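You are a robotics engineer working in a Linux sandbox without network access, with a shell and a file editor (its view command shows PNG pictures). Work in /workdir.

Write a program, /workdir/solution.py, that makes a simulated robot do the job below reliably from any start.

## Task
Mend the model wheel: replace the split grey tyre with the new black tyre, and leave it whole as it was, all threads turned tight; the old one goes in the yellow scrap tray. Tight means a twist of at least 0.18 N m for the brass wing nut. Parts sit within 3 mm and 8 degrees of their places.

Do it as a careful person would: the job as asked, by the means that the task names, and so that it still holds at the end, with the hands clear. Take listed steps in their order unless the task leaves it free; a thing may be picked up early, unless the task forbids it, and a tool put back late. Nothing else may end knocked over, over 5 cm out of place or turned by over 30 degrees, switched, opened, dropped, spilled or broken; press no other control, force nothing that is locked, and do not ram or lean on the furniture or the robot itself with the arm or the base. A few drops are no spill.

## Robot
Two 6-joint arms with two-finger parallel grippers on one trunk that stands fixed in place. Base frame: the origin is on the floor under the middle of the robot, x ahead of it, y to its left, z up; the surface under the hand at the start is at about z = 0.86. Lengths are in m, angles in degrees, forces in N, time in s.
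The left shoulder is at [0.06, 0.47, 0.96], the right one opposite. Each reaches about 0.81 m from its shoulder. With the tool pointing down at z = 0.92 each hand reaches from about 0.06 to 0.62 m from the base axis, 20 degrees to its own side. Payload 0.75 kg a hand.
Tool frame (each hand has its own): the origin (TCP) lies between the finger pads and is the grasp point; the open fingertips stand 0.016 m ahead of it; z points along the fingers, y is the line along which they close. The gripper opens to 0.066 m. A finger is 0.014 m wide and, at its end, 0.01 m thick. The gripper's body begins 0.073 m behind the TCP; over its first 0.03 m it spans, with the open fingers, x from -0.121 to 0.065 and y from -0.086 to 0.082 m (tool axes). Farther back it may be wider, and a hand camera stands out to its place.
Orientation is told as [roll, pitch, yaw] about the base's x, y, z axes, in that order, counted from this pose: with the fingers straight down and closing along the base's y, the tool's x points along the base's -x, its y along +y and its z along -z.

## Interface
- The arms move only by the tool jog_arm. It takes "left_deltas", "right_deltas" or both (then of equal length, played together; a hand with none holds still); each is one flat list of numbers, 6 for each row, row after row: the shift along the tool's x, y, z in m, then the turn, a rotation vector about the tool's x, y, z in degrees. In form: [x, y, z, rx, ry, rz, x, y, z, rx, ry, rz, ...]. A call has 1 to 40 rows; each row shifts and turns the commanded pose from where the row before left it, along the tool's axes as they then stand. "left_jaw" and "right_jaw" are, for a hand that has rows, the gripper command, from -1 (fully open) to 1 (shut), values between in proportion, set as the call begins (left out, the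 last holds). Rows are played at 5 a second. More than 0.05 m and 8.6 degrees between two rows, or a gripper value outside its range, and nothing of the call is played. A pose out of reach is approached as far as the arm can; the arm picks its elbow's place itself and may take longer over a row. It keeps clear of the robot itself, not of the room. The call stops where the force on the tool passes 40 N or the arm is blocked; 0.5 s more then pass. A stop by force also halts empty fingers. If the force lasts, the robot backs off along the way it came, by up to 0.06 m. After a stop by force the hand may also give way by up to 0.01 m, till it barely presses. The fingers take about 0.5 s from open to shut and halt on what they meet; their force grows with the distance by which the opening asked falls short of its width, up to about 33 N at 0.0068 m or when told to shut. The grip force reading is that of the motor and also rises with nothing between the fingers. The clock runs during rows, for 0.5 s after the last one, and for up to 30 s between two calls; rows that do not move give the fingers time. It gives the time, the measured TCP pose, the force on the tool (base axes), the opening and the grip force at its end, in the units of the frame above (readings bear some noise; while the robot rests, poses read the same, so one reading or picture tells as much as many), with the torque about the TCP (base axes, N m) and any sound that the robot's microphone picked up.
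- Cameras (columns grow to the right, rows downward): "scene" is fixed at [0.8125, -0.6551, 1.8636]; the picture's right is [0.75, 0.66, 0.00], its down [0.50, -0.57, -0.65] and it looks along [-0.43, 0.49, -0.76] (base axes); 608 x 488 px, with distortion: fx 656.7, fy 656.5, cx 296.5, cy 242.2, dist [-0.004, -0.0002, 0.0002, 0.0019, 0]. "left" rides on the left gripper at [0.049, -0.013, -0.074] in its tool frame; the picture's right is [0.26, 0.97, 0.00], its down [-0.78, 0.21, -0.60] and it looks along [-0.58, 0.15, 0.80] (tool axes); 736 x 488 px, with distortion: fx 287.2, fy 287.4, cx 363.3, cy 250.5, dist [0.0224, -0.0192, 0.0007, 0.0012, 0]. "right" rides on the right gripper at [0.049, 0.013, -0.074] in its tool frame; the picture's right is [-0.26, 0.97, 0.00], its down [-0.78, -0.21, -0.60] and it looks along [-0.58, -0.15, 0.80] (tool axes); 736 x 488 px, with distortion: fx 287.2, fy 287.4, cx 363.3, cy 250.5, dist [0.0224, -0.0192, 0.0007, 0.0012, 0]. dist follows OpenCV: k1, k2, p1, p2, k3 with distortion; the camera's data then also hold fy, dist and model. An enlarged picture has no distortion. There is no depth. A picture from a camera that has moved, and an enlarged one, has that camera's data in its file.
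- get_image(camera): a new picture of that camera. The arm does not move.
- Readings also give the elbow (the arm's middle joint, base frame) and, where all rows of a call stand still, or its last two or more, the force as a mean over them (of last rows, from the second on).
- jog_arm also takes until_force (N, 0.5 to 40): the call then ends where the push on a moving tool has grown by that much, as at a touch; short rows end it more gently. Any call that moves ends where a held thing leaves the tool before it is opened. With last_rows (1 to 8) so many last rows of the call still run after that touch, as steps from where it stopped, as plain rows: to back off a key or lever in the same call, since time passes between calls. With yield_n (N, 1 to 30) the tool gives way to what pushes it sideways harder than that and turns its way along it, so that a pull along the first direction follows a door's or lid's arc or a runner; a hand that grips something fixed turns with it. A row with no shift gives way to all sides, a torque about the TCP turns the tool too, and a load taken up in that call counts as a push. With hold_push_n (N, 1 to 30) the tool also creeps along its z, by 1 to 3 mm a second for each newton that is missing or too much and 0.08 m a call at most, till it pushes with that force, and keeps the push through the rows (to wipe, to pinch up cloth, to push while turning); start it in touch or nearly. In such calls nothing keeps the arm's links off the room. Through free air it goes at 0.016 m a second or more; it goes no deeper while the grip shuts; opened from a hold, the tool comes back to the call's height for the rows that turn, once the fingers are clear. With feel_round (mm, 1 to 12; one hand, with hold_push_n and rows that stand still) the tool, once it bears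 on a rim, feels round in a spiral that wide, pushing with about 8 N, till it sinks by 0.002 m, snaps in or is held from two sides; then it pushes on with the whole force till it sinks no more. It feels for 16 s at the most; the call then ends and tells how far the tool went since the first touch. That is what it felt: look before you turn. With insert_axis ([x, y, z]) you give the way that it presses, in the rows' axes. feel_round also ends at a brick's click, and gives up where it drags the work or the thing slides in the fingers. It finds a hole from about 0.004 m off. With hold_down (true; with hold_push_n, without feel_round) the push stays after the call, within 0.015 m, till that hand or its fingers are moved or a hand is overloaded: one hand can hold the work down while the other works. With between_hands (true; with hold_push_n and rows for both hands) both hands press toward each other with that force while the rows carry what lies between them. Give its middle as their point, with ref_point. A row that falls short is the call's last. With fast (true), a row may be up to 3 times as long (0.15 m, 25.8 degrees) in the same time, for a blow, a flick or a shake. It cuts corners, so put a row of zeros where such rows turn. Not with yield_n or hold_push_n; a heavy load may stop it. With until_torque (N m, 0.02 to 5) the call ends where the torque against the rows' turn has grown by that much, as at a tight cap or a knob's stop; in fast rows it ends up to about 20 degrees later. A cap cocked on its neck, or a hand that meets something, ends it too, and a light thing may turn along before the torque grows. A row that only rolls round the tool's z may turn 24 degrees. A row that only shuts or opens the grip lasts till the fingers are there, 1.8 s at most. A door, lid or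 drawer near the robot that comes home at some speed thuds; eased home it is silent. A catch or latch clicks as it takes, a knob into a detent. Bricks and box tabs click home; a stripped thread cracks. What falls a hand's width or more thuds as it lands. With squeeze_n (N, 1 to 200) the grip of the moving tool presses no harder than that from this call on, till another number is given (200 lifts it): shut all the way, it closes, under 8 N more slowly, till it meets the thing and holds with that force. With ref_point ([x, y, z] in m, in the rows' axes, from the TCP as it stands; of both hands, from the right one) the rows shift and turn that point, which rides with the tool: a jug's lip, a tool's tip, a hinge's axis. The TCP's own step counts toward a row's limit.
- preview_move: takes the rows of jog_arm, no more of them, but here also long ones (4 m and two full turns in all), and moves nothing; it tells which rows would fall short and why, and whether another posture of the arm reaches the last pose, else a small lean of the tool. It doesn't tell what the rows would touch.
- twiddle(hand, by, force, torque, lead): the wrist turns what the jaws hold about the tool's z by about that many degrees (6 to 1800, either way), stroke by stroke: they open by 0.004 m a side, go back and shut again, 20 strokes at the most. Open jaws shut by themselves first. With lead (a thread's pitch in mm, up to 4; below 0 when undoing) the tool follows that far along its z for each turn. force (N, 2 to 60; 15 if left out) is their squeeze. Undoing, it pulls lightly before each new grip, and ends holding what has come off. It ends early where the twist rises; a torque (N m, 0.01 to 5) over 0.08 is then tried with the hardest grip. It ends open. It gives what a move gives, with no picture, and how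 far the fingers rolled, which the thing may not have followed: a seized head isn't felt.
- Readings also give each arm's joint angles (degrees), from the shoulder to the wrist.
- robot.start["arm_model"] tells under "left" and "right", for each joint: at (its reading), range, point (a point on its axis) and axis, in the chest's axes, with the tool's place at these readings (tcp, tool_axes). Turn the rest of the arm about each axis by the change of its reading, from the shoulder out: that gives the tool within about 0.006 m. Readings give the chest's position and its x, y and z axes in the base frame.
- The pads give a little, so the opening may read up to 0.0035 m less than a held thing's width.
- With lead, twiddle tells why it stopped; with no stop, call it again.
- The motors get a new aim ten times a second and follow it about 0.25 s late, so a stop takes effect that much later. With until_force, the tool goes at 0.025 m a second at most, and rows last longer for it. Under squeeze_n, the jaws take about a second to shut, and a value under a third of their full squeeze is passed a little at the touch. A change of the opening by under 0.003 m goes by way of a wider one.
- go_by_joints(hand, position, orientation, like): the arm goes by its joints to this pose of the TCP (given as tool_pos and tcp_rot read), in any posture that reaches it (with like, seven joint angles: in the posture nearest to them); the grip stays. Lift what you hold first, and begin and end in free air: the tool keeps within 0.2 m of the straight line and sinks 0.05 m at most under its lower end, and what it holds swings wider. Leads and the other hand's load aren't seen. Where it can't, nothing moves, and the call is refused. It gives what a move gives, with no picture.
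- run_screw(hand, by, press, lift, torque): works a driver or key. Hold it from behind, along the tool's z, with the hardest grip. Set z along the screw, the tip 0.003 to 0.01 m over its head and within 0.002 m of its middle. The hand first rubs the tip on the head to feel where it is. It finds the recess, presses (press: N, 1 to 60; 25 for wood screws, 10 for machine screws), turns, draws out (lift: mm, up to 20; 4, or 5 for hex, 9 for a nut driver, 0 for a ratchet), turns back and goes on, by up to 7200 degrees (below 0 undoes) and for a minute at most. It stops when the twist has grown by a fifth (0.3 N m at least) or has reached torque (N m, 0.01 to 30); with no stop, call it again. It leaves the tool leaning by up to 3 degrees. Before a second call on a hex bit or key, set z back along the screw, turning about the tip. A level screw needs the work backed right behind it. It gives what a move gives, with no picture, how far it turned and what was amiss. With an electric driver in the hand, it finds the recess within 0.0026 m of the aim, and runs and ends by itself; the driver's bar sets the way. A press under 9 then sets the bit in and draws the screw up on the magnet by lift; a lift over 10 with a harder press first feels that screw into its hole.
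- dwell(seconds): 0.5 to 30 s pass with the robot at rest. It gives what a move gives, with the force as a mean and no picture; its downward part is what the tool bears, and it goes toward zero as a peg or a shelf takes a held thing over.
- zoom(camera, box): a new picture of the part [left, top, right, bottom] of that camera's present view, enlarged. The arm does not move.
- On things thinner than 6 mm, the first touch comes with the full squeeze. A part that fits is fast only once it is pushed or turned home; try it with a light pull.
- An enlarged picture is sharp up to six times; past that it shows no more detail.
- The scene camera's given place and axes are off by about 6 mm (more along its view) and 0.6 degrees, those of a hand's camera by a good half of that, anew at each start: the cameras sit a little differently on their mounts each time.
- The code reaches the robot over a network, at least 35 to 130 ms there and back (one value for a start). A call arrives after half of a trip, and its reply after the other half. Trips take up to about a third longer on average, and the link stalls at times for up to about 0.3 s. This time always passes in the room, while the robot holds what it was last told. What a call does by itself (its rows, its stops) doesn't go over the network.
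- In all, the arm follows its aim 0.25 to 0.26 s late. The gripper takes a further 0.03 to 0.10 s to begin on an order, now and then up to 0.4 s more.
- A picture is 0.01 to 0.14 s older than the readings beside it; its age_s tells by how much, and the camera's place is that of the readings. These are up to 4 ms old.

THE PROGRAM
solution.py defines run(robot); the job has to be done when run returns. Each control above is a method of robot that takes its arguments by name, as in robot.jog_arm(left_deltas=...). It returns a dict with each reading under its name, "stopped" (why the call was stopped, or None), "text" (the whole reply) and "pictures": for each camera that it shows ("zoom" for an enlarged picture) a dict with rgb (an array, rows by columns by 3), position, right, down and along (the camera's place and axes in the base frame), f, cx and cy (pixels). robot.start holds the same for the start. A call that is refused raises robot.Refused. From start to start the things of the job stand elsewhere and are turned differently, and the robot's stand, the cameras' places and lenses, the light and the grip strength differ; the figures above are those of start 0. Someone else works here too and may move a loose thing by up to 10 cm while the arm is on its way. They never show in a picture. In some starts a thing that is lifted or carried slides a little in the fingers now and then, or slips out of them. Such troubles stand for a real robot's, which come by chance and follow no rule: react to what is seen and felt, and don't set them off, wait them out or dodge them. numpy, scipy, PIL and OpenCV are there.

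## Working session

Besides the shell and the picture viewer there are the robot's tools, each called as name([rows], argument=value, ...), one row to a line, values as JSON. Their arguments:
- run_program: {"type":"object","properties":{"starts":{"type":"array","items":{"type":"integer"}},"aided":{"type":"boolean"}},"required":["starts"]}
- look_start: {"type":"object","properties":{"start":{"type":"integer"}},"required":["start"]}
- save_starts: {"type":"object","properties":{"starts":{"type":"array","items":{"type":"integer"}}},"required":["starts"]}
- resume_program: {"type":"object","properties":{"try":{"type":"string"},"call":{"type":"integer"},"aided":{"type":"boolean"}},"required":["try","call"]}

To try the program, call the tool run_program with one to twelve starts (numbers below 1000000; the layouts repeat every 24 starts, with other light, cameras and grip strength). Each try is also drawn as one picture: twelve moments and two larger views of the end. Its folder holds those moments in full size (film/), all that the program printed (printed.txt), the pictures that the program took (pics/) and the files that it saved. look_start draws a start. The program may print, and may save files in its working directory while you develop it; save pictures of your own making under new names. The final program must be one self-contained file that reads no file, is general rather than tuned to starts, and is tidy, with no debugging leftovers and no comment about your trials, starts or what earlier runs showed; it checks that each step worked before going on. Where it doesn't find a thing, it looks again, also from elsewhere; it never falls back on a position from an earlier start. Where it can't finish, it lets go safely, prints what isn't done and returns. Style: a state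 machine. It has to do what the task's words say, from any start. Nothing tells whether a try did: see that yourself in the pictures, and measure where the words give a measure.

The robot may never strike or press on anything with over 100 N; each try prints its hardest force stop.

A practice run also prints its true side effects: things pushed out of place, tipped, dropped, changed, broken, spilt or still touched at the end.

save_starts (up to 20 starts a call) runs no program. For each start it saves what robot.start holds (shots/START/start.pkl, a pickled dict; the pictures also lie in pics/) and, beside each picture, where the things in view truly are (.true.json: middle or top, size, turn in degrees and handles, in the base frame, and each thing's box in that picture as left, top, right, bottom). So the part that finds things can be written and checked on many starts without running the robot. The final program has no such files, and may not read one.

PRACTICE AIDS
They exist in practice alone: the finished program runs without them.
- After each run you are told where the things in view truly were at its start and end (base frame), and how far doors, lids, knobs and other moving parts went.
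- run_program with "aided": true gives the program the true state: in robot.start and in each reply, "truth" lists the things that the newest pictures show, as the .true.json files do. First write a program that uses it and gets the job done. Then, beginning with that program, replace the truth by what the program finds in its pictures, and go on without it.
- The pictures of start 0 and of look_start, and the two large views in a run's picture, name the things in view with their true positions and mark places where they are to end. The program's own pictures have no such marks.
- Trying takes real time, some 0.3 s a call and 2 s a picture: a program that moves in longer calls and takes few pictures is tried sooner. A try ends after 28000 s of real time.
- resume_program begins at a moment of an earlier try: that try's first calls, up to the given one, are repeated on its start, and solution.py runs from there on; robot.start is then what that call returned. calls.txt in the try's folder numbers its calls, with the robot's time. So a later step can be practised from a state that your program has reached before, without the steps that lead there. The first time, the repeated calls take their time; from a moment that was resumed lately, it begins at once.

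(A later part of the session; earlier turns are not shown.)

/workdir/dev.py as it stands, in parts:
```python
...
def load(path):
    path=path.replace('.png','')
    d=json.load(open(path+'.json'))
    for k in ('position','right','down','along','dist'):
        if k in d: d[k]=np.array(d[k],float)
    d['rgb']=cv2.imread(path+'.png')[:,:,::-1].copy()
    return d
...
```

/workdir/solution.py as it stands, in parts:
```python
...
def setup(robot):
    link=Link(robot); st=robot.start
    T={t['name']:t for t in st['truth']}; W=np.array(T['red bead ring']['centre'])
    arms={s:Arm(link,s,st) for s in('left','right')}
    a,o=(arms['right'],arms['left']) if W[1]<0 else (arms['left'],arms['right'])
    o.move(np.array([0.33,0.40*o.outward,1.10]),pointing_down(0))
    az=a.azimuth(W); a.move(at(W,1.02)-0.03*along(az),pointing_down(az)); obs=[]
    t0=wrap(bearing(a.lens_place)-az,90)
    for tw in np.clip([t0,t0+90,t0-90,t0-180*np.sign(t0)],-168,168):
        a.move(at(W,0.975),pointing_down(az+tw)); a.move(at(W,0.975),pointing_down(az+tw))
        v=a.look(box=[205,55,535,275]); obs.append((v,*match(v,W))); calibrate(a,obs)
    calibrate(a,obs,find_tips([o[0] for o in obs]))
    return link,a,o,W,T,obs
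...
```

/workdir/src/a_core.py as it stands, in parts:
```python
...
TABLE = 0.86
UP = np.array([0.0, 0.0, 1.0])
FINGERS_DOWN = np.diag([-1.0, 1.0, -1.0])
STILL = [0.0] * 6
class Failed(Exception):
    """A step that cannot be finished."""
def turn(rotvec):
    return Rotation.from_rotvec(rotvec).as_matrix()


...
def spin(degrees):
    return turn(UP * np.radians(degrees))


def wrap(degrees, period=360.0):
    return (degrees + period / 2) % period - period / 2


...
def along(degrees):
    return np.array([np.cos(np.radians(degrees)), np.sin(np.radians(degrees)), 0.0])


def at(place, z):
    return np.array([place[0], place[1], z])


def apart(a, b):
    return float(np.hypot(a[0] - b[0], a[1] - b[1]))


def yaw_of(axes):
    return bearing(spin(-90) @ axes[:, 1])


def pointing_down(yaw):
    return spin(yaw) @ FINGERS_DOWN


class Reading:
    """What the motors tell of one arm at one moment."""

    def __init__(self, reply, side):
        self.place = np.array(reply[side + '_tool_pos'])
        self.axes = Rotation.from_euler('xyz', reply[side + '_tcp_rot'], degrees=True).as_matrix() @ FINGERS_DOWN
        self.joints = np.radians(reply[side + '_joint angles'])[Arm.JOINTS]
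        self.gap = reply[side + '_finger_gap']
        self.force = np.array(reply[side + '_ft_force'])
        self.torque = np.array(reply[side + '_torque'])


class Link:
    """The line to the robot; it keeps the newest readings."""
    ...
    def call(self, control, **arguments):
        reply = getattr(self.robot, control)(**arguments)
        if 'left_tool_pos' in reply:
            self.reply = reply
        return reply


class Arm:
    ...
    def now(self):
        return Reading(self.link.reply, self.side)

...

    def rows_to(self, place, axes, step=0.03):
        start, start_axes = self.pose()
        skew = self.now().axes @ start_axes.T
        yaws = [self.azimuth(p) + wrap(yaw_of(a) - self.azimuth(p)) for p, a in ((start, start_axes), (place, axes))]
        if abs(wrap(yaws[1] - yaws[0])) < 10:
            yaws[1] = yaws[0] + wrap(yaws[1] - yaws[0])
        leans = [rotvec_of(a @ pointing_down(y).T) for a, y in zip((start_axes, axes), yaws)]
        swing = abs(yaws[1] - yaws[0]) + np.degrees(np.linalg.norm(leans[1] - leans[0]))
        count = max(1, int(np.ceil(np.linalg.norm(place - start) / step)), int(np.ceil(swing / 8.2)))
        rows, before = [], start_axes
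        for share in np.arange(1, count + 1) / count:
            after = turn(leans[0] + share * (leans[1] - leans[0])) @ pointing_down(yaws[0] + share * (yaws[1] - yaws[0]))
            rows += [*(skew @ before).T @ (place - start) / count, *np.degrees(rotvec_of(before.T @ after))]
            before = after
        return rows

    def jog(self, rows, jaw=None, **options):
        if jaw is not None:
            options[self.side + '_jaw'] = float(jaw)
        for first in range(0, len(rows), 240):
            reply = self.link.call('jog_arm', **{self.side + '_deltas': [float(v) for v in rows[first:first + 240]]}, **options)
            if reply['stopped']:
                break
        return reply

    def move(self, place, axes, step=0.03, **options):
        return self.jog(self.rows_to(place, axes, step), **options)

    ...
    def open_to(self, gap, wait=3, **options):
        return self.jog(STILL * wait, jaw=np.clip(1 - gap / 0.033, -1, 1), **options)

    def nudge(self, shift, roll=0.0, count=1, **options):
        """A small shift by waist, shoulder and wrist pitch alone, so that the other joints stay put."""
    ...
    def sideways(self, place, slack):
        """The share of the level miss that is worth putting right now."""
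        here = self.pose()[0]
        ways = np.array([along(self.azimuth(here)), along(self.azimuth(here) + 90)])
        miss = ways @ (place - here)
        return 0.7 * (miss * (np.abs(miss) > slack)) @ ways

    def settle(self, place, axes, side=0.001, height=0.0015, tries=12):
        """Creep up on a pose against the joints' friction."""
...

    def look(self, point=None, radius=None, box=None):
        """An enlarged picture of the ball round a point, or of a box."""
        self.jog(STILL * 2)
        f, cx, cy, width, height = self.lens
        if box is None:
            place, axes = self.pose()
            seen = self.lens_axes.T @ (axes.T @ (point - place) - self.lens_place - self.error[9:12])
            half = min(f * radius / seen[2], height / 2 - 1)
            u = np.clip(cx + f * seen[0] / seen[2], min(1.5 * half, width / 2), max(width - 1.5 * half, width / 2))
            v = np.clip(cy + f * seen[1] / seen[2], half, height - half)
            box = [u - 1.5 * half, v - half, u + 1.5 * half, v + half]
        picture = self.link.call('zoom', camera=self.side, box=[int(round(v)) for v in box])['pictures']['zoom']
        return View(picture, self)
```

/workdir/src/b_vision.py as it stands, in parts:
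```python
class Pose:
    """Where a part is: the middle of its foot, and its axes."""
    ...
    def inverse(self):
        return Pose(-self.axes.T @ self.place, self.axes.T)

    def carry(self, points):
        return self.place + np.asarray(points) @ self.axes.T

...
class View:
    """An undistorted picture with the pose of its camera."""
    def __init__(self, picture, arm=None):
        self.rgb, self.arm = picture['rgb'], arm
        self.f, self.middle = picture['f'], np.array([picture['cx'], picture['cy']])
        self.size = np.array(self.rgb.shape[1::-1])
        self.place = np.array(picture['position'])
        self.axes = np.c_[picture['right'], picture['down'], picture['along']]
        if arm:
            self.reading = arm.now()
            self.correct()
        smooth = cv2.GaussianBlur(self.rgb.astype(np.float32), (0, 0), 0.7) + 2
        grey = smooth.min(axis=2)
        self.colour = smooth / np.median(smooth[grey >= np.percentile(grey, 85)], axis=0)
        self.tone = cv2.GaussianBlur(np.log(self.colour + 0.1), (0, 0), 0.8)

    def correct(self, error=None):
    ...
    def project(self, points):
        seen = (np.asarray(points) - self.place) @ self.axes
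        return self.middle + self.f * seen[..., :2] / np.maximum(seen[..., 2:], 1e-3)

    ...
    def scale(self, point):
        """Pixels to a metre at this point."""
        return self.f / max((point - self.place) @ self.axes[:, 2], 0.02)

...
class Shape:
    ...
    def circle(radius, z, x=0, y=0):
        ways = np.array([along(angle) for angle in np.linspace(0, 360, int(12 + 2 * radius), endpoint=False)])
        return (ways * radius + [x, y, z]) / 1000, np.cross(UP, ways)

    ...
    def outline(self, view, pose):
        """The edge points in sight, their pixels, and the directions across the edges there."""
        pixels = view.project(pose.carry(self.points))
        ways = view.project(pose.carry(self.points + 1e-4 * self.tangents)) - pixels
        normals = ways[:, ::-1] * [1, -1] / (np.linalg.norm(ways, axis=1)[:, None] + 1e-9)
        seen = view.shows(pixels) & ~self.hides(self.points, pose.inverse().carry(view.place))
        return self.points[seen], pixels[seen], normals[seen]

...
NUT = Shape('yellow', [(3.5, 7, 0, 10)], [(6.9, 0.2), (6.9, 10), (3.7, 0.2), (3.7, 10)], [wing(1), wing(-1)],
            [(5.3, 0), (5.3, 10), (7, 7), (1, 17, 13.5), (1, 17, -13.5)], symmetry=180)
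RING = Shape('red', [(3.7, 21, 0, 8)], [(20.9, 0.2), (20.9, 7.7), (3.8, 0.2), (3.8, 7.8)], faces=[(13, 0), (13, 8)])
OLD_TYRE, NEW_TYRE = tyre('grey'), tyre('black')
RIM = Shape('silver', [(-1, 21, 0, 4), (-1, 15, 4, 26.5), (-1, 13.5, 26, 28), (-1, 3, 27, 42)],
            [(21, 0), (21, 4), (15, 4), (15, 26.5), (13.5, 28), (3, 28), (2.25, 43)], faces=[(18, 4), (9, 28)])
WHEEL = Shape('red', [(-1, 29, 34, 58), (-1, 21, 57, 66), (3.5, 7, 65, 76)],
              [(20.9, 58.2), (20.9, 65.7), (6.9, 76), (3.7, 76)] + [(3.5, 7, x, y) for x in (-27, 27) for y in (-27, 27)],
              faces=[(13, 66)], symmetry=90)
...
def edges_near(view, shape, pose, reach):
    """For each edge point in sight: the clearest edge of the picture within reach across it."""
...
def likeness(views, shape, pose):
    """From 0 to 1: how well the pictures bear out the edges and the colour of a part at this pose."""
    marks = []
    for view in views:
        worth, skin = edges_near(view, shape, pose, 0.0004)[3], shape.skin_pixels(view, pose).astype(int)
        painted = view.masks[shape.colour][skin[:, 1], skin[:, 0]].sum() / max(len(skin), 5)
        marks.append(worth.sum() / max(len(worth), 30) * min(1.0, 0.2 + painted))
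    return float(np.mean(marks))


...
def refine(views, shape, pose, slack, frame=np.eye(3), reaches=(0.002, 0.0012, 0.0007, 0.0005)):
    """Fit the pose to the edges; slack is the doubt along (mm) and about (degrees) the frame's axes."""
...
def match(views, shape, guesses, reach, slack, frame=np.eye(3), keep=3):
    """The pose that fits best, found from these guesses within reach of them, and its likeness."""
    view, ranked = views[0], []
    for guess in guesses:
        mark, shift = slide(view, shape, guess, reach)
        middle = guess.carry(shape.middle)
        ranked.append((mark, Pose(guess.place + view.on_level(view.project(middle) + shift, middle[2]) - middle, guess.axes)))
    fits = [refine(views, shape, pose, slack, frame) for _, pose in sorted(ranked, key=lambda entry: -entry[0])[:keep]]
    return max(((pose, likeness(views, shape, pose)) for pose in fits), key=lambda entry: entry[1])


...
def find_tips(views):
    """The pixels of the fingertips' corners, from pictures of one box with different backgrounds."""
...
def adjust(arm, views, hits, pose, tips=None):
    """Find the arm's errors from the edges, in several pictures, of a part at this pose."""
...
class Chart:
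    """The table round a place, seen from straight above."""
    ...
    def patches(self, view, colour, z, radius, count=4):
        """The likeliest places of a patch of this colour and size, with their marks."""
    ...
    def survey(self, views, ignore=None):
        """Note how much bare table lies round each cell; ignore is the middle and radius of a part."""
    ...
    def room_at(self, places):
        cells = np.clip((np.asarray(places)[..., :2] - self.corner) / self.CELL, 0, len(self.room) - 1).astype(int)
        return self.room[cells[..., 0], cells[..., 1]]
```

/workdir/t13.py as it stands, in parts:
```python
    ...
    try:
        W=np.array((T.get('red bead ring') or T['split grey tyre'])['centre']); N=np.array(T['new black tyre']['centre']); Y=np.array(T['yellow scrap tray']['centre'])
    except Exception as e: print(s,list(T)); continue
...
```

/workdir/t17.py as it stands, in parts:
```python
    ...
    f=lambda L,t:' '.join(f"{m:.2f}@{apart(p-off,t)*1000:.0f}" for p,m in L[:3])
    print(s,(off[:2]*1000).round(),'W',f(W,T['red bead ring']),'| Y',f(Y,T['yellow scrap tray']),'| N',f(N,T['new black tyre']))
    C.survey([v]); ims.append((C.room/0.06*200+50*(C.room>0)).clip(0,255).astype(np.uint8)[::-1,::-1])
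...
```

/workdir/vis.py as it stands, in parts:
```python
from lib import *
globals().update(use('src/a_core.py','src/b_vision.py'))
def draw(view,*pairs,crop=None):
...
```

View /workdir/tmp/a.png

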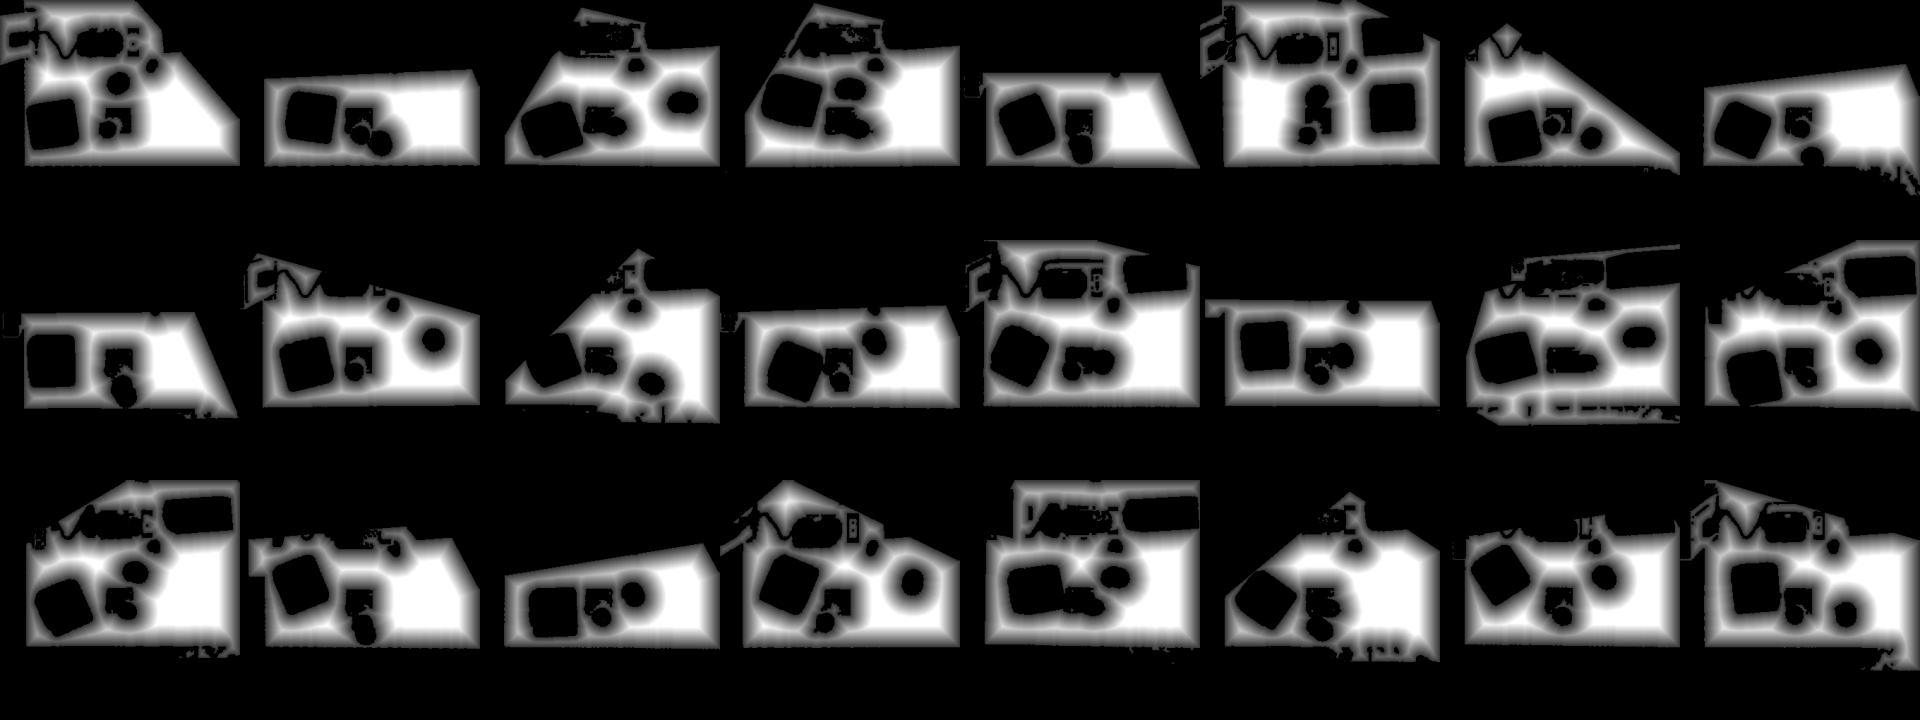

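```bash
cd /workdir; python3 - <<'E'
s=open('src/a_core.py').read()
s=s.replace('''def pointing_down(yaw):
    return spin(yaw) @ FINGERS_DOWN
''','''def pointing_down(yaw, lean=0.0):
    """Tool axes with the fingers down, or leaning out by some degrees toward the yaw."""
    return spin(yaw) @ turn([0.0, -np.radians(lean), 0.0]) @ FINGERS_DOWN


def righting(axis):
    """The least turn that stands this axis upright."""
    return Rotation.align_vectors([UP], [axis])[0].as_matrix()
''')
s=s.replace('''    def rows_to(''','''    def slack(self, place, axes):
        """How much of the arm's stretch is left over at this pose."""
        return self.STRETCH - np.linalg.norm(place - self.error[6:9] - self.HAND_LENGTH * axes[:, 2] - self.shoulder, axis=-1)

    def lean_for(self, place, yaw=None):
        """The least lean that reaches this place."""
        yaw = self.azimuth(place) if yaw is None else yaw
        return next((lean for lean in range(0, 42, 2) if self.slack(place, pointing_down(yaw, lean)) > 0), np.inf)

    def rows_to(''')
s=s.replace('''    def jog(self, rows, jaw=None, **options):
''','''    def jog(self, rows, jaw=None, **options):
        self.rows = rows  #D
''')
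s=s.replace('''            if reply['stopped']:
                break
''','''            trace(self, rows[first:first + 240], reply)  #D
            if reply['stopped']:
                break
''')
i=s.index("    def look(")
s=s[:i]+'''    def box_round(self, points):
        """The part of the hand camera's view that holds these points."""
        f, cx, cy, width, height = self.lens
        place, axes = self.pose()
        seen = ((points - place) @ axes - self.lens_place - self.error[9:12]) @ self.lens_axes
        pixels = [cx, cy] + f * seen[:, :2] / np.maximum(seen[:, 2:], 0.02)
        size = np.array([width, height])
        half = size / 2 * np.clip((np.ptp(pixels, axis=0) / size).max(), 1 / 6, 1)
        middle = np.clip((pixels.min(axis=0) + pixels.max(axis=0)) / 2, half, size - half)
        return np.r_[middle - half, middle + half]

    def look(self, box=None):
        """A picture from the hand at rest: of a box, or of the whole view."""
        self.jog(STILL * 2)
        box = [0, 0, *self.lens[3:]] if box is None else box
        return View(self.link.call('zoom', camera=self.side, box=[int(round(v)) for v in box])['pictures']['zoom'], self)
'''
s=s.replace('''class Reading:''','''def ball(centre, radius):
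    ways = np.array([way for way in np.ndindex(3, 3, 3) if way != (1, 1, 1)]) - 1
    return centre + radius * ways / np.linalg.norm(ways, axis=1)[:, None]


class Reading:''')
open('src/a_core.py','w').write(s)
s=open('src/b_vision.py').read()
s=s.replace('''    fits = [refine(views, shape, pose, slack, frame) for _, pose in sorted(ranked, key=lambda entry: -entry[0])[:keep]]
    return max(((pose, likeness(views, shape, pose)) for pose in fits), key=lambda entry: entry[1])
''','''    starts = [pose for _, pose in sorted(ranked, key=lambda entry: -entry[0])[:keep]]
    best = max((refine(views, shape, pose, slack, frame) for pose in starts), key=lambda pose: likeness(views, shape, pose))
    best = refine(views, shape, best, slack, frame, (0.001, 0.0007, 0.0005))
    record(views, shape, best)  #D
    return best, likeness(views, shape, best)
''')
open('src/b_vision.py','w').write(s)
E
cat > src/c_job.py <<'E'


class Part:
    """A part of the wheel: how the fingers take it, and the heights of its foot where it meets the axle and seats."""

    def __init__(self, name, shape, radius, gaps, opening, grip, entry, seat):
        self.name, self.shape, self.radius, self.gaps = name, shape, radius, gaps
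        self.opening, self.grip, self.entry, self.seat = opening, grip, entry, seat
        self.height = 2 * shape.middle[2]
        self.pose = None

    def upright(self, place, yaw=None):
        """The poses to try for this part standing at a place."""
        yaws = range(0, self.shape.symmetry or 1, 10) if yaw is None or not self.shape.symmetry else yaw + np.arange(-30, 31, 10)
        return [Pose(place, spin(yaw)) for yaw in yaws]


class Lost(Failed):
    """A part is not where it was thought to be."""


class Job:
    TRAVEL = 0.98

    def __init__(self, robot):
        self.link = Link(robot)
        self.arms = [Arm(self.link, side, robot.start) for side in ('left', 'right')]
        self.scene_size = np.array(robot.start['pictures']['scene']['rgb'].shape[1::-1])
        self.nut = Part('wing nut', NUT, 0.017, (0.009, 0.016), 0.040, 0.020, 0.933, 0.926)
        self.ring = Part('bead ring', RING, 0.021, (0.037, 0.043), 0.058, 0.018, 0.933, 0.918)
        self.old_tyre = Part('grey tyre', OLD_TYRE, 0.029, (0.053, 0.059), 0.066, 0.020, 0.918, 0.894)
        self.new_tyre = Part('black tyre', NEW_TYRE, 0.029, (0.053, 0.059), 0.066, 0.020, 0.918, 0.894)
        self.rim = Part('rim', RIM, 0.021, (0.026, 0.031), 0.050, 0.031, 0.897, 0.890)
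        self.main = self.busy = self.axle = self.tray = self.overview = self.held = None
        self.known = []

    # Seeing

    def scene(self, point=None, radius=None):
        """A picture from the fixed camera: all of its view, or the ball round a point."""
        size = self.scene_size
        half, middle = size / 2, size / 2
        if point is not None:
            half = half * np.clip(2 * radius * self.overview.scale(point) / size[1], 1 / 6, 1)
            middle = np.clip(self.overview.project(point), half, size - half)
        box = [int(round(v)) for v in np.r_[middle - half, middle + half]]
        view = View(self.link.call('zoom', camera='scene', box=box)['pictures']['zoom'])
        if point is None:
            self.overview = view
        else:
            view.balance(self.overview.white)
        return view

    def close_up(self, arm, part, pose, margin=0.008):
        return arm.look(arm.box_round(ball(pose.carry(part.shape.middle), part.shape.radius + margin)))

    def spot(self, arm, part, pose, reach=0.012):
        """The true pose of a part that should be standing near this one."""
        view = self.close_up(arm, part, pose, reach)
        guesses = [guess for rise in (0, -0.003, 0.003) for guess in part.upright(pose.place + rise * UP)]
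        found, mark = match([view], part.shape, guesses, reach, [3, 3, 3, 3, 3, 8])
        if mark < 0.25:
            raise Lost(f'the {part.name} is not where it was')
        return found

    def search(self, part, arm):
        """Look for a part on the table, first from where the cameras are, then from elsewhere."""
        chart = Chart(self.axle, 0.4)
        for offset in ([0, 0], [-0.06, -0.14], [-0.06, 0.14], [0.08, 0]):
            if any(offset):
                arm = self.nearest_arm(self.axle + [*offset, 0])
                self.travel(arm, at(self.axle[:2] + offset, 1.04))
            for view in (self.scene, arm.look):
                view = view()
                for place, mark in chart.patches(view, part.shape.colour, TABLE + part.height * 0.7, part.radius, 3):
                    if mark > 0.15:
                        near = arm.look(arm.box_round(ball(place, 0.055))) if view.arm else self.scene(place, 0.055)
                        pose, mark = match([near], part.shape, part.upright(at(place, TABLE)), 0.02, [3, 3, 3, 3, 3, 8])
                        if mark > 0.25:
                            return pose
        raise Failed(f'the {part.name} is not to be found')

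    def in_hand(self, arm, part):
        """See how the part sits in the fingers."""
        self.check_grip(arm, part)
        view = self.close_up(arm, part, Pose(*arm.pose()) * self.held)
        guesses = [view.tool * Pose([0, 0, dz], turn([0, np.radians(pitch), 0])) * self.held for dz in (0, -0.003, 0.003) for pitch in (0, -8, 8)]
        pose, mark = match([view], part.shape, guesses, 0.008, [3, 1, 3, 3, 6, 10], view.tool.axes)
        if mark < 0.2:
            raise Lost(f'the {part.name} is not seen in the hand')
        self.held = view.tool.inverse() * pose
        note('held', part.name, self.held.place * 1000, np.degrees(self.held.axes[:2, 2]), self.held.yaw)  #D

    def check_grip(self, arm, part):
        if not part.gaps[0] < arm.now().gap < part.gaps[1]:
            raise Lost(f'the {part.name} is not in the hand')

    def ground(self, arm, ignore=None):
        return Chart(self.axle, 0.4).survey([self.scene(), arm.look()], ignore)

    # Moving

    def nearest_arm(self, place):
        return min(self.arms, key=lambda arm: apart(place, arm.shoulder))

    def rise(self, arm, height=TRAVEL):
        for _ in range(4):
            place, axes = arm.pose()
            if place[2] > height - 0.006:
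                break
            arm.move(*self.reachable(arm, at(place, height + 0.004), axes), step=0.02)

    @staticmethod
    def reachable(arm, place, axes):
        """This pose, with the fingers swung outward as far as the arm needs."""
        hinge = -along(arm.azimuth(place) + 90)
        leans = [turn(hinge * np.radians(lean)) @ axes for lean in range(0, 60, 2)]
        return place, next((axes for axes in leans if arm.slack(place, axes) > 0), leans[-1])

    def park(self, arm):
        self.rise(arm, 1.04)
        arm.move(np.array([0.30, 0.42 * arm.outward, 1.10]), pointing_down(0))

    def travel(self, arm, place, axes=None):
        """Go to a pose by way of a height that clears the wheel, with the other arm out of the way."""
        if self.busy not in (None, arm):
            self.park(self.busy)
        self.busy = arm
        axes = pointing_down(arm.azimuth(place)) if axes is None else axes
        if apart(arm.pose()[0], place) > 0.02:
            self.rise(arm)
            arm.move(*self.reachable(arm, at(place, max(place[2], self.TRAVEL + 0.004)), axes), step=0.025)
        arm.move(*self.reachable(arm, place, axes), step=0.02)

    def calibrate(self, arm, shape, pose, coarse=None):
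        """Learn how far the hand and its camera are from where they are read, by rolling the hand over a part."""
        coarse, coarse_pose = coarse or (shape, pose)
        top = pose.carry(2 * shape.middle)
        hover, views, hits, box = top + 0.04 * UP, [], [], None
        self.travel(arm, hover + 0.035 * UP)
        for roll in (0, 90, -90, -165):
            for _ in range(2):
                arm.move(*self.reachable(arm, hover, pointing_down(arm.azimuth(hover) + roll)))
            if box is None:
                tips = Pose(*arm.pose()).carry([[0.01, side * 0.04, 0.016] for side in (-1, 1)])
                box = arm.box_round(np.vstack([ball(top - 0.02 * UP, 0.055), tips]))
            view = arm.look(box)
            guesses = [Pose(coarse_pose.place + rise * UP, coarse_pose.axes) for rise in np.arange(-3, 4) * 0.004]
            seen, mark = match([view], coarse, guesses, 0.035, [4, 4, 8, 5, 5, 0.1])
            if mark > 0.25:
                views.append(view)
                hits.append(edges_near(view, coarse, seen, 0.0005))
                adjust(arm, views, hits, coarse_pose)
        tips = find_tips(views) if len(views) > 2 else None
        if tips is None:
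            raise Lost('the hand cannot be set true')
        adjust(arm, views, hits, coarse_pose, tips)
        for reach in (0.002, 0.001, 0.0005):
            adjust(arm, views, [edges_near(view, shape, pose, reach) for view in views], pose, tips)
        note('cal', np.degrees(arm.error[:6]), arm.error[6:12] * 1000, np.degrees(arm.error[12:]), likeness(views, shape, pose))  #D
        [record([view], shape, pose) for view in views]  #D
        self.known.append(arm)
        return views

    @staticmethod
    def grasp_place(part, place, axes):
        """Where the TCP goes for the fingers' ends to close on the part's axis."""
        return place + (part.grip - 0.010 + 0.007 * np.hypot(*axes[:2, 2])) * UP - 0.010 * axes[:, 2]

    def grasp(self, arm, part, axes):
        """Go over a part, look at it, and close the fingers on it."""
        arm.open_to(0.066, 1)
        hover = self.grasp_place(part, part.pose.place, axes) + (part.height + 0.016) * UP
        self.travel(arm, hover, axes)
        arm.settle(*self.reachable(arm, hover, axes), 0.005, 0.008, 3)
        part.pose = self.spot(arm, part, part.pose)
        if part.shape.symmetry:
            axes = spin(wrap(part.pose.yaw - yaw_of(axes), 180)) @ axes
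        place = self.grasp_place(part, part.pose.place, axes)
        arm.open_to(part.opening, 1)
        arm.settle(place + part.height * UP, axes, 0.0015, 0.004)
        arm.settle(place, axes, 0.001, 0.0015)
        arm.open_to(0, 5)
        self.held = Pose(*arm.pose()).inverse() * part.pose
        self.in_hand(arm, part)

    def standing(self, place, yaw):
        """The tool's pose that stands the held part upright at a place."""
        axes = righting(pointing_down(yaw) @ self.held.axes[:, 2]) @ pointing_down(yaw)
        return place - axes @ self.held.place, axes

    def foot(self, arm):
        return Pose(*arm.pose()).carry(self.held.place)

    def creep(self, arm, part, goal, step, twist=0.0):
        """Move the held part's foot straight up or down to the goal in small steps; true unless it meets something."""
        for _ in range(40):
            foot = self.foot(arm)
            if (goal[2] - foot[2]) * step <= 0:
                return True
            astray = apart(foot, goal)
            arm.nudge(arm.sideways(arm.pose()[0] + goal - foot, 0.0003) + UP * step * (astray < 0.0012), twist)
            self.check_grip(arm, part)
            if step < 0 and arm.now().force[2] > 6:
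                break
        return False

    def let_go(self, arm, part):
        part.pose = Pose(*arm.pose()) * self.held
        arm.open_to(part.opening, 4)
        self.held = None
        self.rise(arm, arm.pose()[0][2] + part.height + 0.016)

    def lift_off(self, arm, part):
        """Draw a gripped part off the axle."""
        self.creep(arm, part, at(self.foot(arm), part.entry + 0.003), 0.0025)
        self.rise(arm, 0.945 + part.grip)
        self.check_grip(arm, part)

    def put_down(self, arm, part, place):
        yaw = arm.azimuth(place)
        self.travel(arm, *self.standing(place + 0.02 * UP, yaw))
        self.in_hand(arm, part)
        arm.settle(*self.reachable(arm, *self.standing(place + 0.008 * UP, yaw)), 0.004, 0.004)
        self.creep(arm, part, at(self.foot(arm), place[2]), -0.0025)
        self.let_go(arm, part)

    def free_spot(self, arm, part):
        chart = self.ground(arm)
        places = np.dstack([chart.places, np.full(chart.room.shape, TABLE + 0.06)])
        spare = arm.slack(places, FINGERS_DOWN)
        away = np.linalg.norm(chart.places - self.axle[:2], axis=-1)
        worth = 4 * np.minimum(chart.room - part.radius, 0.035) + np.minimum(spare, 0.06) - 0.5 * away - (spare < 0) - (away < 0.085)
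        cell = np.unravel_index(worth.argmax(), worth.shape)
        note('spot', places[cell] - self.axle, chart.room[cell], spare[cell])  #D
        return at(chart.places[cell], TABLE)

    def best_grasp(self, part, arms):
        """The arm and the hand's axes that take a part from the table and also reach the axle with it."""
        chart, options = self.ground(self.busy, (part.pose.place, part.radius + 0.008)), []
        for arm in arms:
            for roll in range(-160, 161, 10):
                yaw = arm.azimuth(part.pose.place) + roll
                lean = max(arm.lean_for(part.pose.place + (part.grip + 0.02) * UP, yaw), arm.lean_for(at(self.axle, 0.97)))
                if lean < 40:
                    axes = pointing_down(yaw, lean)
                    fingers = part.pose.place + np.outer([-1, 1], axes[:, 1]) * (part.opening / 2 + 0.008)
                    cost = lean + 12 * (arm is not self.main) + abs(roll) / 20 + 2000 * max(0, 0.02 - chart.room_at(fingers).min())
                    options.append((cost, arm, axes))
        return min(options, key=lambda option: option[0])[1:]

    def fetch(self, part):
        if part.pose is None:
            part.pose = self.search(part, self.busy)
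        if part.shape.symmetry:
            arm = self.main
            azimuth = arm.azimuth(part.pose.place)
            axes = pointing_down(azimuth + wrap(part.pose.yaw - azimuth, 180))
        else:
            arm, axes = self.best_grasp(part, self.arms if part is self.new_tyre else [self.main])
        note('fetch', part.name, arm.side, yaw_of(axes) - arm.azimuth(part.pose.place), np.degrees(np.arccos(-axes[2, 2])))  #D
        if arm not in self.known:
            self.calibrate(arm, part.shape, Pose(at(part.pose.place, TABLE)))
        self.grasp(arm, part, axes)
        return arm

    def put_on(self, arm, part, roll=0):
        """Lower a held part onto the axle; the height that its foot came to."""
        yaw = arm.azimuth(self.axle) + roll
        self.travel(arm, *self.standing(at(self.axle, 0.948), yaw))
        arm.settle(*self.standing(at(self.axle, 0.944), yaw), 0.002, 0.004)
        self.in_hand(arm, part)
        arm.settle(*self.standing(at(self.axle, part.entry + 0.008), yaw), 0.001, 0.003)
        self.creep(arm, part, at(self.axle, part.seat), -0.002)
        return self.foot(arm)[2]

    def wind(self, arm, sense, height, **options):
        """Grip the nut and turn it by about half a turn; sense 1 undoes it."""
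        azimuth = arm.azimuth(self.axle)
        start = sense * (wrap(sense * (self.nut.pose.yaw - azimuth) + 75, 180) - 75)
        axes = pointing_down(azimuth + start)
        arm.roll(wrap(yaw_of(arm.pose()[1]) - azimuth) - start)
        arm.settle(at(self.axle, height + self.nut.grip), axes, 0.001, 0.002, 8)
        arm.open_to(0, 4)
        self.check_grip(arm, self.nut)
        reply = arm.roll(start - sense * 100, **options)
        self.nut.pose = Pose(at(self.axle, height), spin(yaw_of(arm.pose()[1])))
        return reply

    def nut_height(self, arm):
        """Look at the nut on the stud, between the open fingers."""
        view = self.close_up(arm, self.nut, self.nut.pose)
        guesses = [guess for rise in (-0.002, 0.002) for guess in self.nut.upright(self.nut.pose.place + rise * UP, self.nut.pose.yaw)]
        self.nut.pose, mark = match([view], NUT, guesses, 0.006, [1, 1, 3, 2, 2, 10])
        if mark < 0.25:
            raise Lost('the wing nut is not on the stud')
        return self.nut.pose.place[2]

    # States

    def find_wheel(self):
        for arm in self.arms:
            self.park(arm)
        place, mark = Chart([0.45, 0.0], 0.4).patches(self.scene(), 'red', 0.924, 0.021)[0]
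        guesses = [Pose(at(place, TABLE), spin(yaw)) for yaw in range(0, 90, 5)]
        wheel, mark = match([self.scene(place - 0.03 * UP, 0.065)], WHEEL, guesses, 0.012, [3, 3, 3, 1, 1, 5])
        self.axle, self.main = at(wheel.carry([0, 0, 0.06]), TABLE), self.nearest_arm(wheel.place)
        align(self)  #D
        views = self.calibrate(self.main, WHEEL, Pose(self.axle, spin(wheel.yaw)), (RING, Pose(at(self.axle, self.ring.seat))))
        self.nut.pose, mark = match(views, NUT, self.nut.upright(at(self.axle, self.nut.seat)), 0.003, [1, 1, 1, 1, 1, 10])
        self.ring.pose, self.old_tyre.pose = (Pose(at(self.axle, part.seat)) for part in (self.ring, self.old_tyre))
        return self.undo_nut

    def undo_nut(self):
        arm, nut = self.main, self.nut
        self.aside = self.free_spot(arm, nut)
        arm.open_to(nut.opening, 1)
        height = nut.seat
        for stroke in range(13):
            self.wind(arm, 1, height)
            arm.open_to(nut.opening)
            height = self.nut_height(arm)
        return self.remove_nut

    def remove_nut(self):
        arm, nut = self.main, self.nut
        arm.open_to(0, 4)
        self.held = Pose(*arm.pose()).inverse() * nut.pose
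        self.lift_off(arm, nut)
        self.put_down(arm, nut, self.aside)
        nut.pose = self.spot(arm, nut, nut.pose)
        return self.remove_ring

    def remove_ring(self):
        arm, ring = self.main, self.ring
        self.travel(arm, at(self.axle, self.TRAVEL))
        aside = self.free_spot(arm, ring)
        self.grasp(arm, ring, pointing_down(arm.azimuth(self.axle)))
        self.lift_off(arm, ring)
        self.put_down(arm, ring, aside)
        ring.pose = self.spot(arm, ring, ring.pose)
        return self.scrap_tyre

    def scrap_tyre(self):
        arm, tyre = self.main, self.old_tyre
        self.tray = at(Chart(self.axle, 0.4).patches(self.scene(), 'yellow', 0.874, 0.066)[0][0], 0.864)
        self.grasp(arm, tyre, pointing_down(arm.azimuth(self.axle)))
        self.lift_off(arm, tyre)
        self.put_down(arm, tyre, self.tray)
        return self.check_rim

    def check_rim(self):
        arm = self.main
        self.travel(arm, at(self.axle, self.TRAVEL))
        pose = Pose(at(self.axle, self.rim.seat))
        guesses = [Pose(pose.place, turn(np.radians([a, b, 0]))) for a in range(-24, 25, 6) for b in range(-24, 25, 6)]
        self.rim.pose, mark = match([self.close_up(arm, self.rim, pose, 0.012)], RIM, guesses, 0.008, [3, 3, 2, 5, 5, 0.1])
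        if self.rim.pose.tilt > 4:
            raise Failed('the rim is cocked')
        return self.fit_tyre

    def fit_tyre(self):
        arm = self.fetch(self.new_tyre)
        note('came to', self.put_on(arm, self.new_tyre))  #D
        self.let_go(arm, self.new_tyre)
        self.spot(arm, self.new_tyre, self.new_tyre.pose)
        return self.fit_ring

    def fit_ring(self):
        arm = self.fetch(self.ring)
        note('came to', self.put_on(arm, self.ring))  #D
        self.let_go(arm, self.ring)
        self.spot(arm, self.ring, self.ring.pose)
        return self.fit_nut

    def fit_nut(self):
        arm, nut = self.fetch(self.nut), self.nut
        height = self.put_on(arm, nut, 100)
        note('came to', height)  #D
        nut.pose = Pose(at(self.axle, height), spin(yaw_of(arm.pose()[1])))
        for stroke in range(20):
            if self.wind(arm, -1, height, until_torque=0.12, step=10)['stopped']:
                break
            arm.open_to(nut.opening)
            height = self.nut_height(arm)
        for _ in range(30):
            arm.jog([0, 0, 0, 0, 0, 1.5] * 2 + STILL * 2)
            if arm.now().torque[2] > 0.33:
                break
        arm.open_to(nut.opening)
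        self.nut_height(arm)
        self.park(arm)


def run(robot):
    job = Job(robot)
    state = job.find_wheel
    try:
        while state:
            enter(job, state)  #D
            state = state()
    except Failed as failure:
        print('Not done:', failure)
E
python3 - <<'E'
s=open('/workdir/src/b_vision.py').read()
s=s.replace('''        smooth = cv2.GaussianBlur(self.rgb.astype(np.float32), (0, 0), 0.7) + 2
        grey = smooth.min(axis=2)
        self.colour = smooth / np.median(smooth[grey >= np.percentile(grey, 85)], axis=0)
        self.tone = cv2.GaussianBlur(np.log(self.colour + 0.1), (0, 0), 0.8)
''','''        self.smooth = cv2.GaussianBlur(self.rgb.astype(np.float32), (0, 0), 0.7) + 2
        grey = self.smooth.min(axis=2)
        self.balance(np.median(self.smooth[grey >= np.percentile(grey, 85)], axis=0))

    def balance(self, white):
        self.white, self.colour = white, self.smooth / white
        self.tone = cv2.GaussianBlur(np.log(self.colour + 0.1), (0, 0), 0.8)
''')
open('/workdir/src/b_vision.py','w').write(s)
E
cat > src/z_debug.py <<'E'


import pickle, sys, time, traceback
np.set_printoptions(precision=1, suppress=True, linewidth=220)
DBG = {'job': None, 'off': np.zeros(3), 'n': 0, 'calls': 0, 'log': open('log.txt', 'w'), 'truth': {}, 't0': time.time()}
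_call = Link.call
def _counted(self, control, **a):
    r = _call(self, control, **a); DBG['calls'] += 1
    for t in r.get('truth') or []:
        if 'centre' in t: DBG['truth'][t['name']] = (t, DBG['calls'])
    return r
Link.call = _counted
def fmt(v):
    if isinstance(v, (float, np.floating)): return f'{v:.4f}' if abs(v) < 2 else f'{v:.1f}'
    if isinstance(v, np.ndarray) and np.abs(v).max() < 0.5: return np.array2string(v, precision=3)
    return str(v)
def note(*a):
    print(f"#{DBG['calls']}", *map(fmt, a), file=DBG['log'], flush=True)
def rel(p):
    j = DBG['job']
    return (p - (j.axle * [1, 1, 0] if j and j.axle is not None else 0)) * 1000
def trace(arm, rows, reply):
    n = arm.now()
    if not hasattr(arm, 'aim'): arm.aim = Reading(arm.link.robot.start, arm.side)
    for r in np.reshape(rows, (-1, 6)):
        arm.aim.place = arm.aim.place + arm.aim.axes @ r[:3]; arm.aim.axes = arm.aim.axes @ turn(np.radians(r[3:]))
    extra = [k for k in reply if 'reach' in k or 'sound' in k or 'heard' in k or 'micro' in k]
    if reply['stopped'] or any('reach' in k for k in extra): arm.aim = arm.now()
    p, R = arm.pose(); j = DBG['job']; az = arm.azimuth(p); M = spin(az).T
    who = [f.name for f in traceback.extract_stack()[-7:-2] if f.name not in ('jog', 'run', '<module>')][-3:]
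    held = f" foot={rel(j.foot(arm))} lean={np.degrees((M @ R @ j.held.axes)[:2, 2])}" if j and j.held else f" p={rel(p)} lean={np.degrees(-(M @ R)[:2, 2])}"
    note(' ', '/'.join(who), f"{arm.side[0]}{held} roll={wrap(yaw_of(R) - az):.0f} aim={M @ (arm.aim.place - n.place) * 1000} gap={n.gap * 1000:.1f} F={M @ n.force} Tz={n.torque[2]}", reply['stopped'] or '', [(k, reply[k]) for k in extra] or '')
NAMES = {id(NUT): 'brass wing nut', id(RING): 'red bead ring', id(OLD_TYRE): 'split grey tyre', id(NEW_TYRE): 'new black tyre', id(RIM): 'rim', id(WHEEL): 'wheel'}
def true_of(name):
    for k, (t, n) in DBG['truth'].items():
        if k.endswith(name) and n >= DBG['calls'] - 1: return t
def record(views, shape, pose):
    v = views[0]; DBG['n'] += 1; name = NAMES.get(id(shape), '?'); m = likeness(views, shape, pose); t = true_of(name)
    tr = f"| true {rel(np.array(t['centre']) + DBG['off']) - [0, 0, shape.middle[2] * 1000]} tilt {t['tilt']} yaw {t['yaw']}" if t else ''
    who = traceback.extract_stack()[-3].name
    note(f"SEE{DBG['n']}", who, name, rel(pose.carry(shape.middle) - shape.middle), f'tilt {pose.tilt:.1f} yaw {pose.yaw:.0f} m={m:.2f}', tr)
    im = np.ascontiguousarray((255 * (v.rgb / 255.) ** 0.8).astype(np.uint8)); P, U, N = shape.outline(v, pose)
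    for u, q in zip(U, edges_near(v, shape, pose, 0.0004)[3]): cv2.circle(im, tuple(u.round().astype(int)), 2, (0, 255, 0) if q > 0.3 else (255, 0, 255), -1)
    cv2.putText(im, f"{DBG['n']} #{DBG['calls']} {who} {name} {m:.2f}", (5, 28), 0, 0.9, (0, 255, 255), 2)
    cv2.imwrite(f"see{DBG['n']:03d}.jpg", im[:, :, ::-1])
    pickle.dump(dict(call=DBG['calls'], name=name, who=who, f=v.f, middle=v.middle, place=v.place, axes=v.axes, tool=(v.tool.place, v.tool.axes) if v.arm else None, pose=(pose.place, pose.axes), true=t, off=DBG['off'], white=v.white, m=m), open(f"see{DBG['n']:03d}.pkl", 'wb'))
def align(job):
    t = DBG['truth'].get('red bead ring')
    if t: DBG['off'] = (job.axle - t[0]['centre']) * [1, 1, 0]
    note('axle', job.axle * 1000, 'off', DBG['off'] * 1000)
def save(name, *things):
    class P(pickle.Pickler):
        def persistent_id(self, o):
            if isinstance(o, Link): return 'link'
            if isinstance(o, (type, Shape)):
                return next((k for k, v in globals().items() if v is o and k[0].isupper()), None)
        def reducer_override(self, o):
            if type(o).__name__ == 'View': return type(None), ()
            if globals().get(type(o).__name__) is type(o): return object.__new__, (type(o),), o.__dict__
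            return NotImplemented
    P(open(name, 'wb')).dump(things)
def restore(link, path):
    class U(pickle.Unpickler):
        def persistent_load(self, n): return link if n == 'link' else globals()[n]
    return U(open(path, 'rb')).load()
def enter(job, state):
    DBG['job'] = job
    line = f"== {state.__name__} call {DBG['calls']} t={job.link.reply['clock']:.0f} real={time.time() - DBG['t0']:.0f}"
    note(line); print(line)
    save(f"state{DBG['calls']}.pkl", job, state.__name__, DBG['off'])
E
cat > build.py <<'E'
import sys
parts=[open(f'src/{n}.py').read() for n in ('a_core','b_vision','c_job')]
text=''.join(parts)
if len(sys.argv)>1 and sys.argv[1]=='final':
    text=''.join(l for l in text.splitlines(True) if not l.rstrip().endswith('#D'))
else:
    text+=open('src/z_debug.py').read()+''.join(open(f).read() for f in sys.argv[1:])
compile(text,'solution.py','exec'); open('solution.py','w').write(text)
E
python3 build.py; python3 -c "import solution"; rm -f log.txt
```

```text
(no output)
```

run_program(starts=[4,18], aided=true)

```text
start 4: the program ran to its end; ended at 386 s after 365 calls; force stops 0; side effects: none; picture: runs/025_start4/film.png
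truly, at the start (base frame, m): new black tyre middle [0.332, -0.074, 0.872], turned 77.0 degrees; red bead ring middle [0.4, -0.07, 0.922], turned -90.0 degrees; brass wing nut middle [0.4, -0.07, 0.935], turned -90.0 degrees; split grey tyre middle [0.4, -0.07, 0.906], turned -90.0 degrees; yellow scrap tray top [0.403, 0.079, 0.864], turned -65.0 degrees; yellow scrap tray middle [0.403, 0.079, 0.872], turned -65.0 degrees; failed grey print with shifted layers middle [0.556, -0.169, 0.867], turned 164.0 degrees; right catch of the spare battery middle [0.596, -0.05, 0.919], slid to -0.0 (shut 0.0, open 0.003); battery charger plug middle [0.65, 0.148, 0.96], turned 0.0 degrees; battery charger cord middle [0.625, 0.09, 0.874]; spare drill battery middle [0.63, -0.05, 0.918], turned 0.0 degrees; battery charger middle [0.63, -0.07, 0.884], turned 0.0 degrees
truly, at the end (base frame, m): new black tyre middle [0.4, -0.069, 0.906], turned 100.0 degrees; red bead ring middle [0.333, -0.162, 0.864], turned 21.0 degrees; brass wing nut middle [0.399, -0.158, 0.868], turned 42.0 degrees; split grey tyre middle [0.404, 0.075, 0.876], turned -47.0 degrees; yellow scrap tray top [0.403, 0.079, 0.864], turned -65.0 degrees; silver wheel rim middle [0.4, -0.07, 0.911], turned -58.0 degrees; yellow scrap tray middle [0.403, 0.079, 0.872], turned -65.0 degrees; failed grey print with shifted layers middle [0.556, -0.169, 0.867], turned 164.0 degrees; spare drill battery middle [0.63, -0.05, 0.918], turned 0.0 degrees; battery charger middle [0.63, -0.07, 0.884], turned 0.0 degrees; battery charger cord middle [0.625, 0.09, 0.874]; battery charger plug middle [0.65, 0.148, 0.96], turned 0.0 degrees; wooden backing block middle [0.65, -0.29, 0.879], turned 94.0 degrees; failed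 green print with shifted layers middle [0.765, -0.008, 0.864], turned 90.0 degrees; failed purple print with shifted layers middle [0.776, 0.038, 0.866], turned 127.0 degrees; sanding block middle [0.8, -0.12, 0.875], turned 170.0 degrees
truly, parts that move: right catch of the spare battery slides from 0 (shut) to 3 (open) mm: -0 at the start, -0 to -0 on the way, -0 at the end
== find_wheel call 0 t=0 real=0
== undo_nut call 22 t=32 real=37
== remove_nut call 125 t=176 real=197
== remove_ring call 149 t=200 real=226
== scrap_tyre call 200 t=244 real=278
== check_rim call 264 t=299 real=340
== fit_tyre call 269 t=304 real=345
== fit_ring call 335 t=358 real=406
Not done: the bead ring is not in the hand

start 18: the program crashed; ended at 434 s after 411 calls; force stops 0; side effects: cw nut is still touched; picture: runs/025_start18/film.png
truly, at the start (base frame, m): new black tyre middle [0.427, 0.035, 0.872], turned 33.0 degrees; red bead ring middle [0.4, 0.13, 0.922], turned -90.0 degrees; brass wing nut middle [0.4, 0.13, 0.935], turned -90.0 degrees; split grey tyre middle [0.4, 0.13, 0.906], turned -90.0 degrees; yellow scrap tray top [0.379, 0.256, 0.864], turned -88.0 degrees; yellow scrap tray middle [0.379, 0.256, 0.872], turned -88.0 degrees; right catch of the spare battery middle [0.596, 0.15, 0.919], slid to -0.0 (shut 0.0, open 0.003); failed grey print with shifted layers middle [0.556, 0.031, 0.867], turned 164.0 degrees; battery charger plug middle [0.65, 0.348, 0.96], turned 0.0 degrees; spare drill battery middle [0.63, 0.15, 0.918], turned 0.0 degrees; battery charger cord middle [0.625, 0.29, 0.874]; battery charger middle [0.63, 0.13, 0.884], turned 0.0 degrees; wooden backing block middle [0.65, -0.09, 0.879], turned 94.0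 degrees
truly, at the end (base frame, m): new black tyre middle [0.4, 0.13, 0.906], turned -3.0 degrees; red bead ring middle [0.4, 0.129, 0.922], turned -160.0 degrees; brass wing nut middle [0.4, 0.13, 0.94], turned 53.0 degrees; split grey tyre middle [0.376, 0.298, 0.888], turned -43.0 degrees; yellow scrap tray top [0.375, 0.257, 0.864], turned -88.0 degrees; silver wheel rim middle [0.4, 0.13, 0.912], turned -58.0 degrees; yellow scrap tray middle [0.375, 0.257, 0.872], turned -88.0 degrees; right catch of the spare battery middle [0.596, 0.15, 0.919], slid to -0.0 (shut 0.0, open 0.003); failed grey print with shifted layers middle [0.556, 0.031, 0.867], turned 164.0 degrees; spare drill battery middle [0.63, 0.15, 0.918], turned 0.0 degrees; battery charger middle [0.63, 0.13, 0.884], turned 0.0 degrees; battery charger cord middle [0.625, 0.29, 0.874]; battery charger plug middle [0.65, 0.348, 0.96], turned 0.0 degrees; wooden backing block middle [0.65, -0.09, 0.879], turned 94.0 degrees; failed green print with shifted layers middle [0.765, 0.192, 0.864], turned 90.0 degrees; white USB test lamp middle [0.597, -0.319, 0.864], turned 105.0 degrees
truly, parts that move: right catch of the spare battery slides from 0 (shut) to 3 (open) mm: -0 at the start, -0 to -0 on the way, -0 at the end
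== find_wheel call 0 t=0 real=0
== undo_nut call 22 t=31 real=39
== remove_nut call 128 t=178 real=204
== remove_ring call 150 t=200 real=229
== scrap_tyre call 203 t=247 real=280
== check_rim call 262 t=300 real=349
== fit_tyre call 267 t=305 real=355
== fit_ring call 327 t=356 real=412
== fit_nut call 373 t=397 real=457
Traceback (most recent call last):
  File "solution.py", line 999, in run
    state = state()
  File "solution.py", line 980, in fit_nut
    if self.wind(arm, -1, height, until_torque=0.12, step=10)['stopped']:
       ~~~~~~~~~^^^^^^^^^^^^^^^^^^^^^^^^^^^^^^^^^^^^^^^^^^^^^
  File "solution.py", line 880, in wind
    arm.roll(wrap(yaw_of(arm.pose()[1]) - azimuth) - start)
    ~~~~~~~~^^^^^^^^^^^^^^^^^^^^^^^^^^^^^^^^^^^^^^^^^^^^^^^
  File "solution.py", line 186, in roll
    return self.jog([0, 0, advance / count, 0, 0, degrees / count] * count, **options)
                           ~~~~~~~~^~~~~~~
ZeroDivisionError: float division by zero
```

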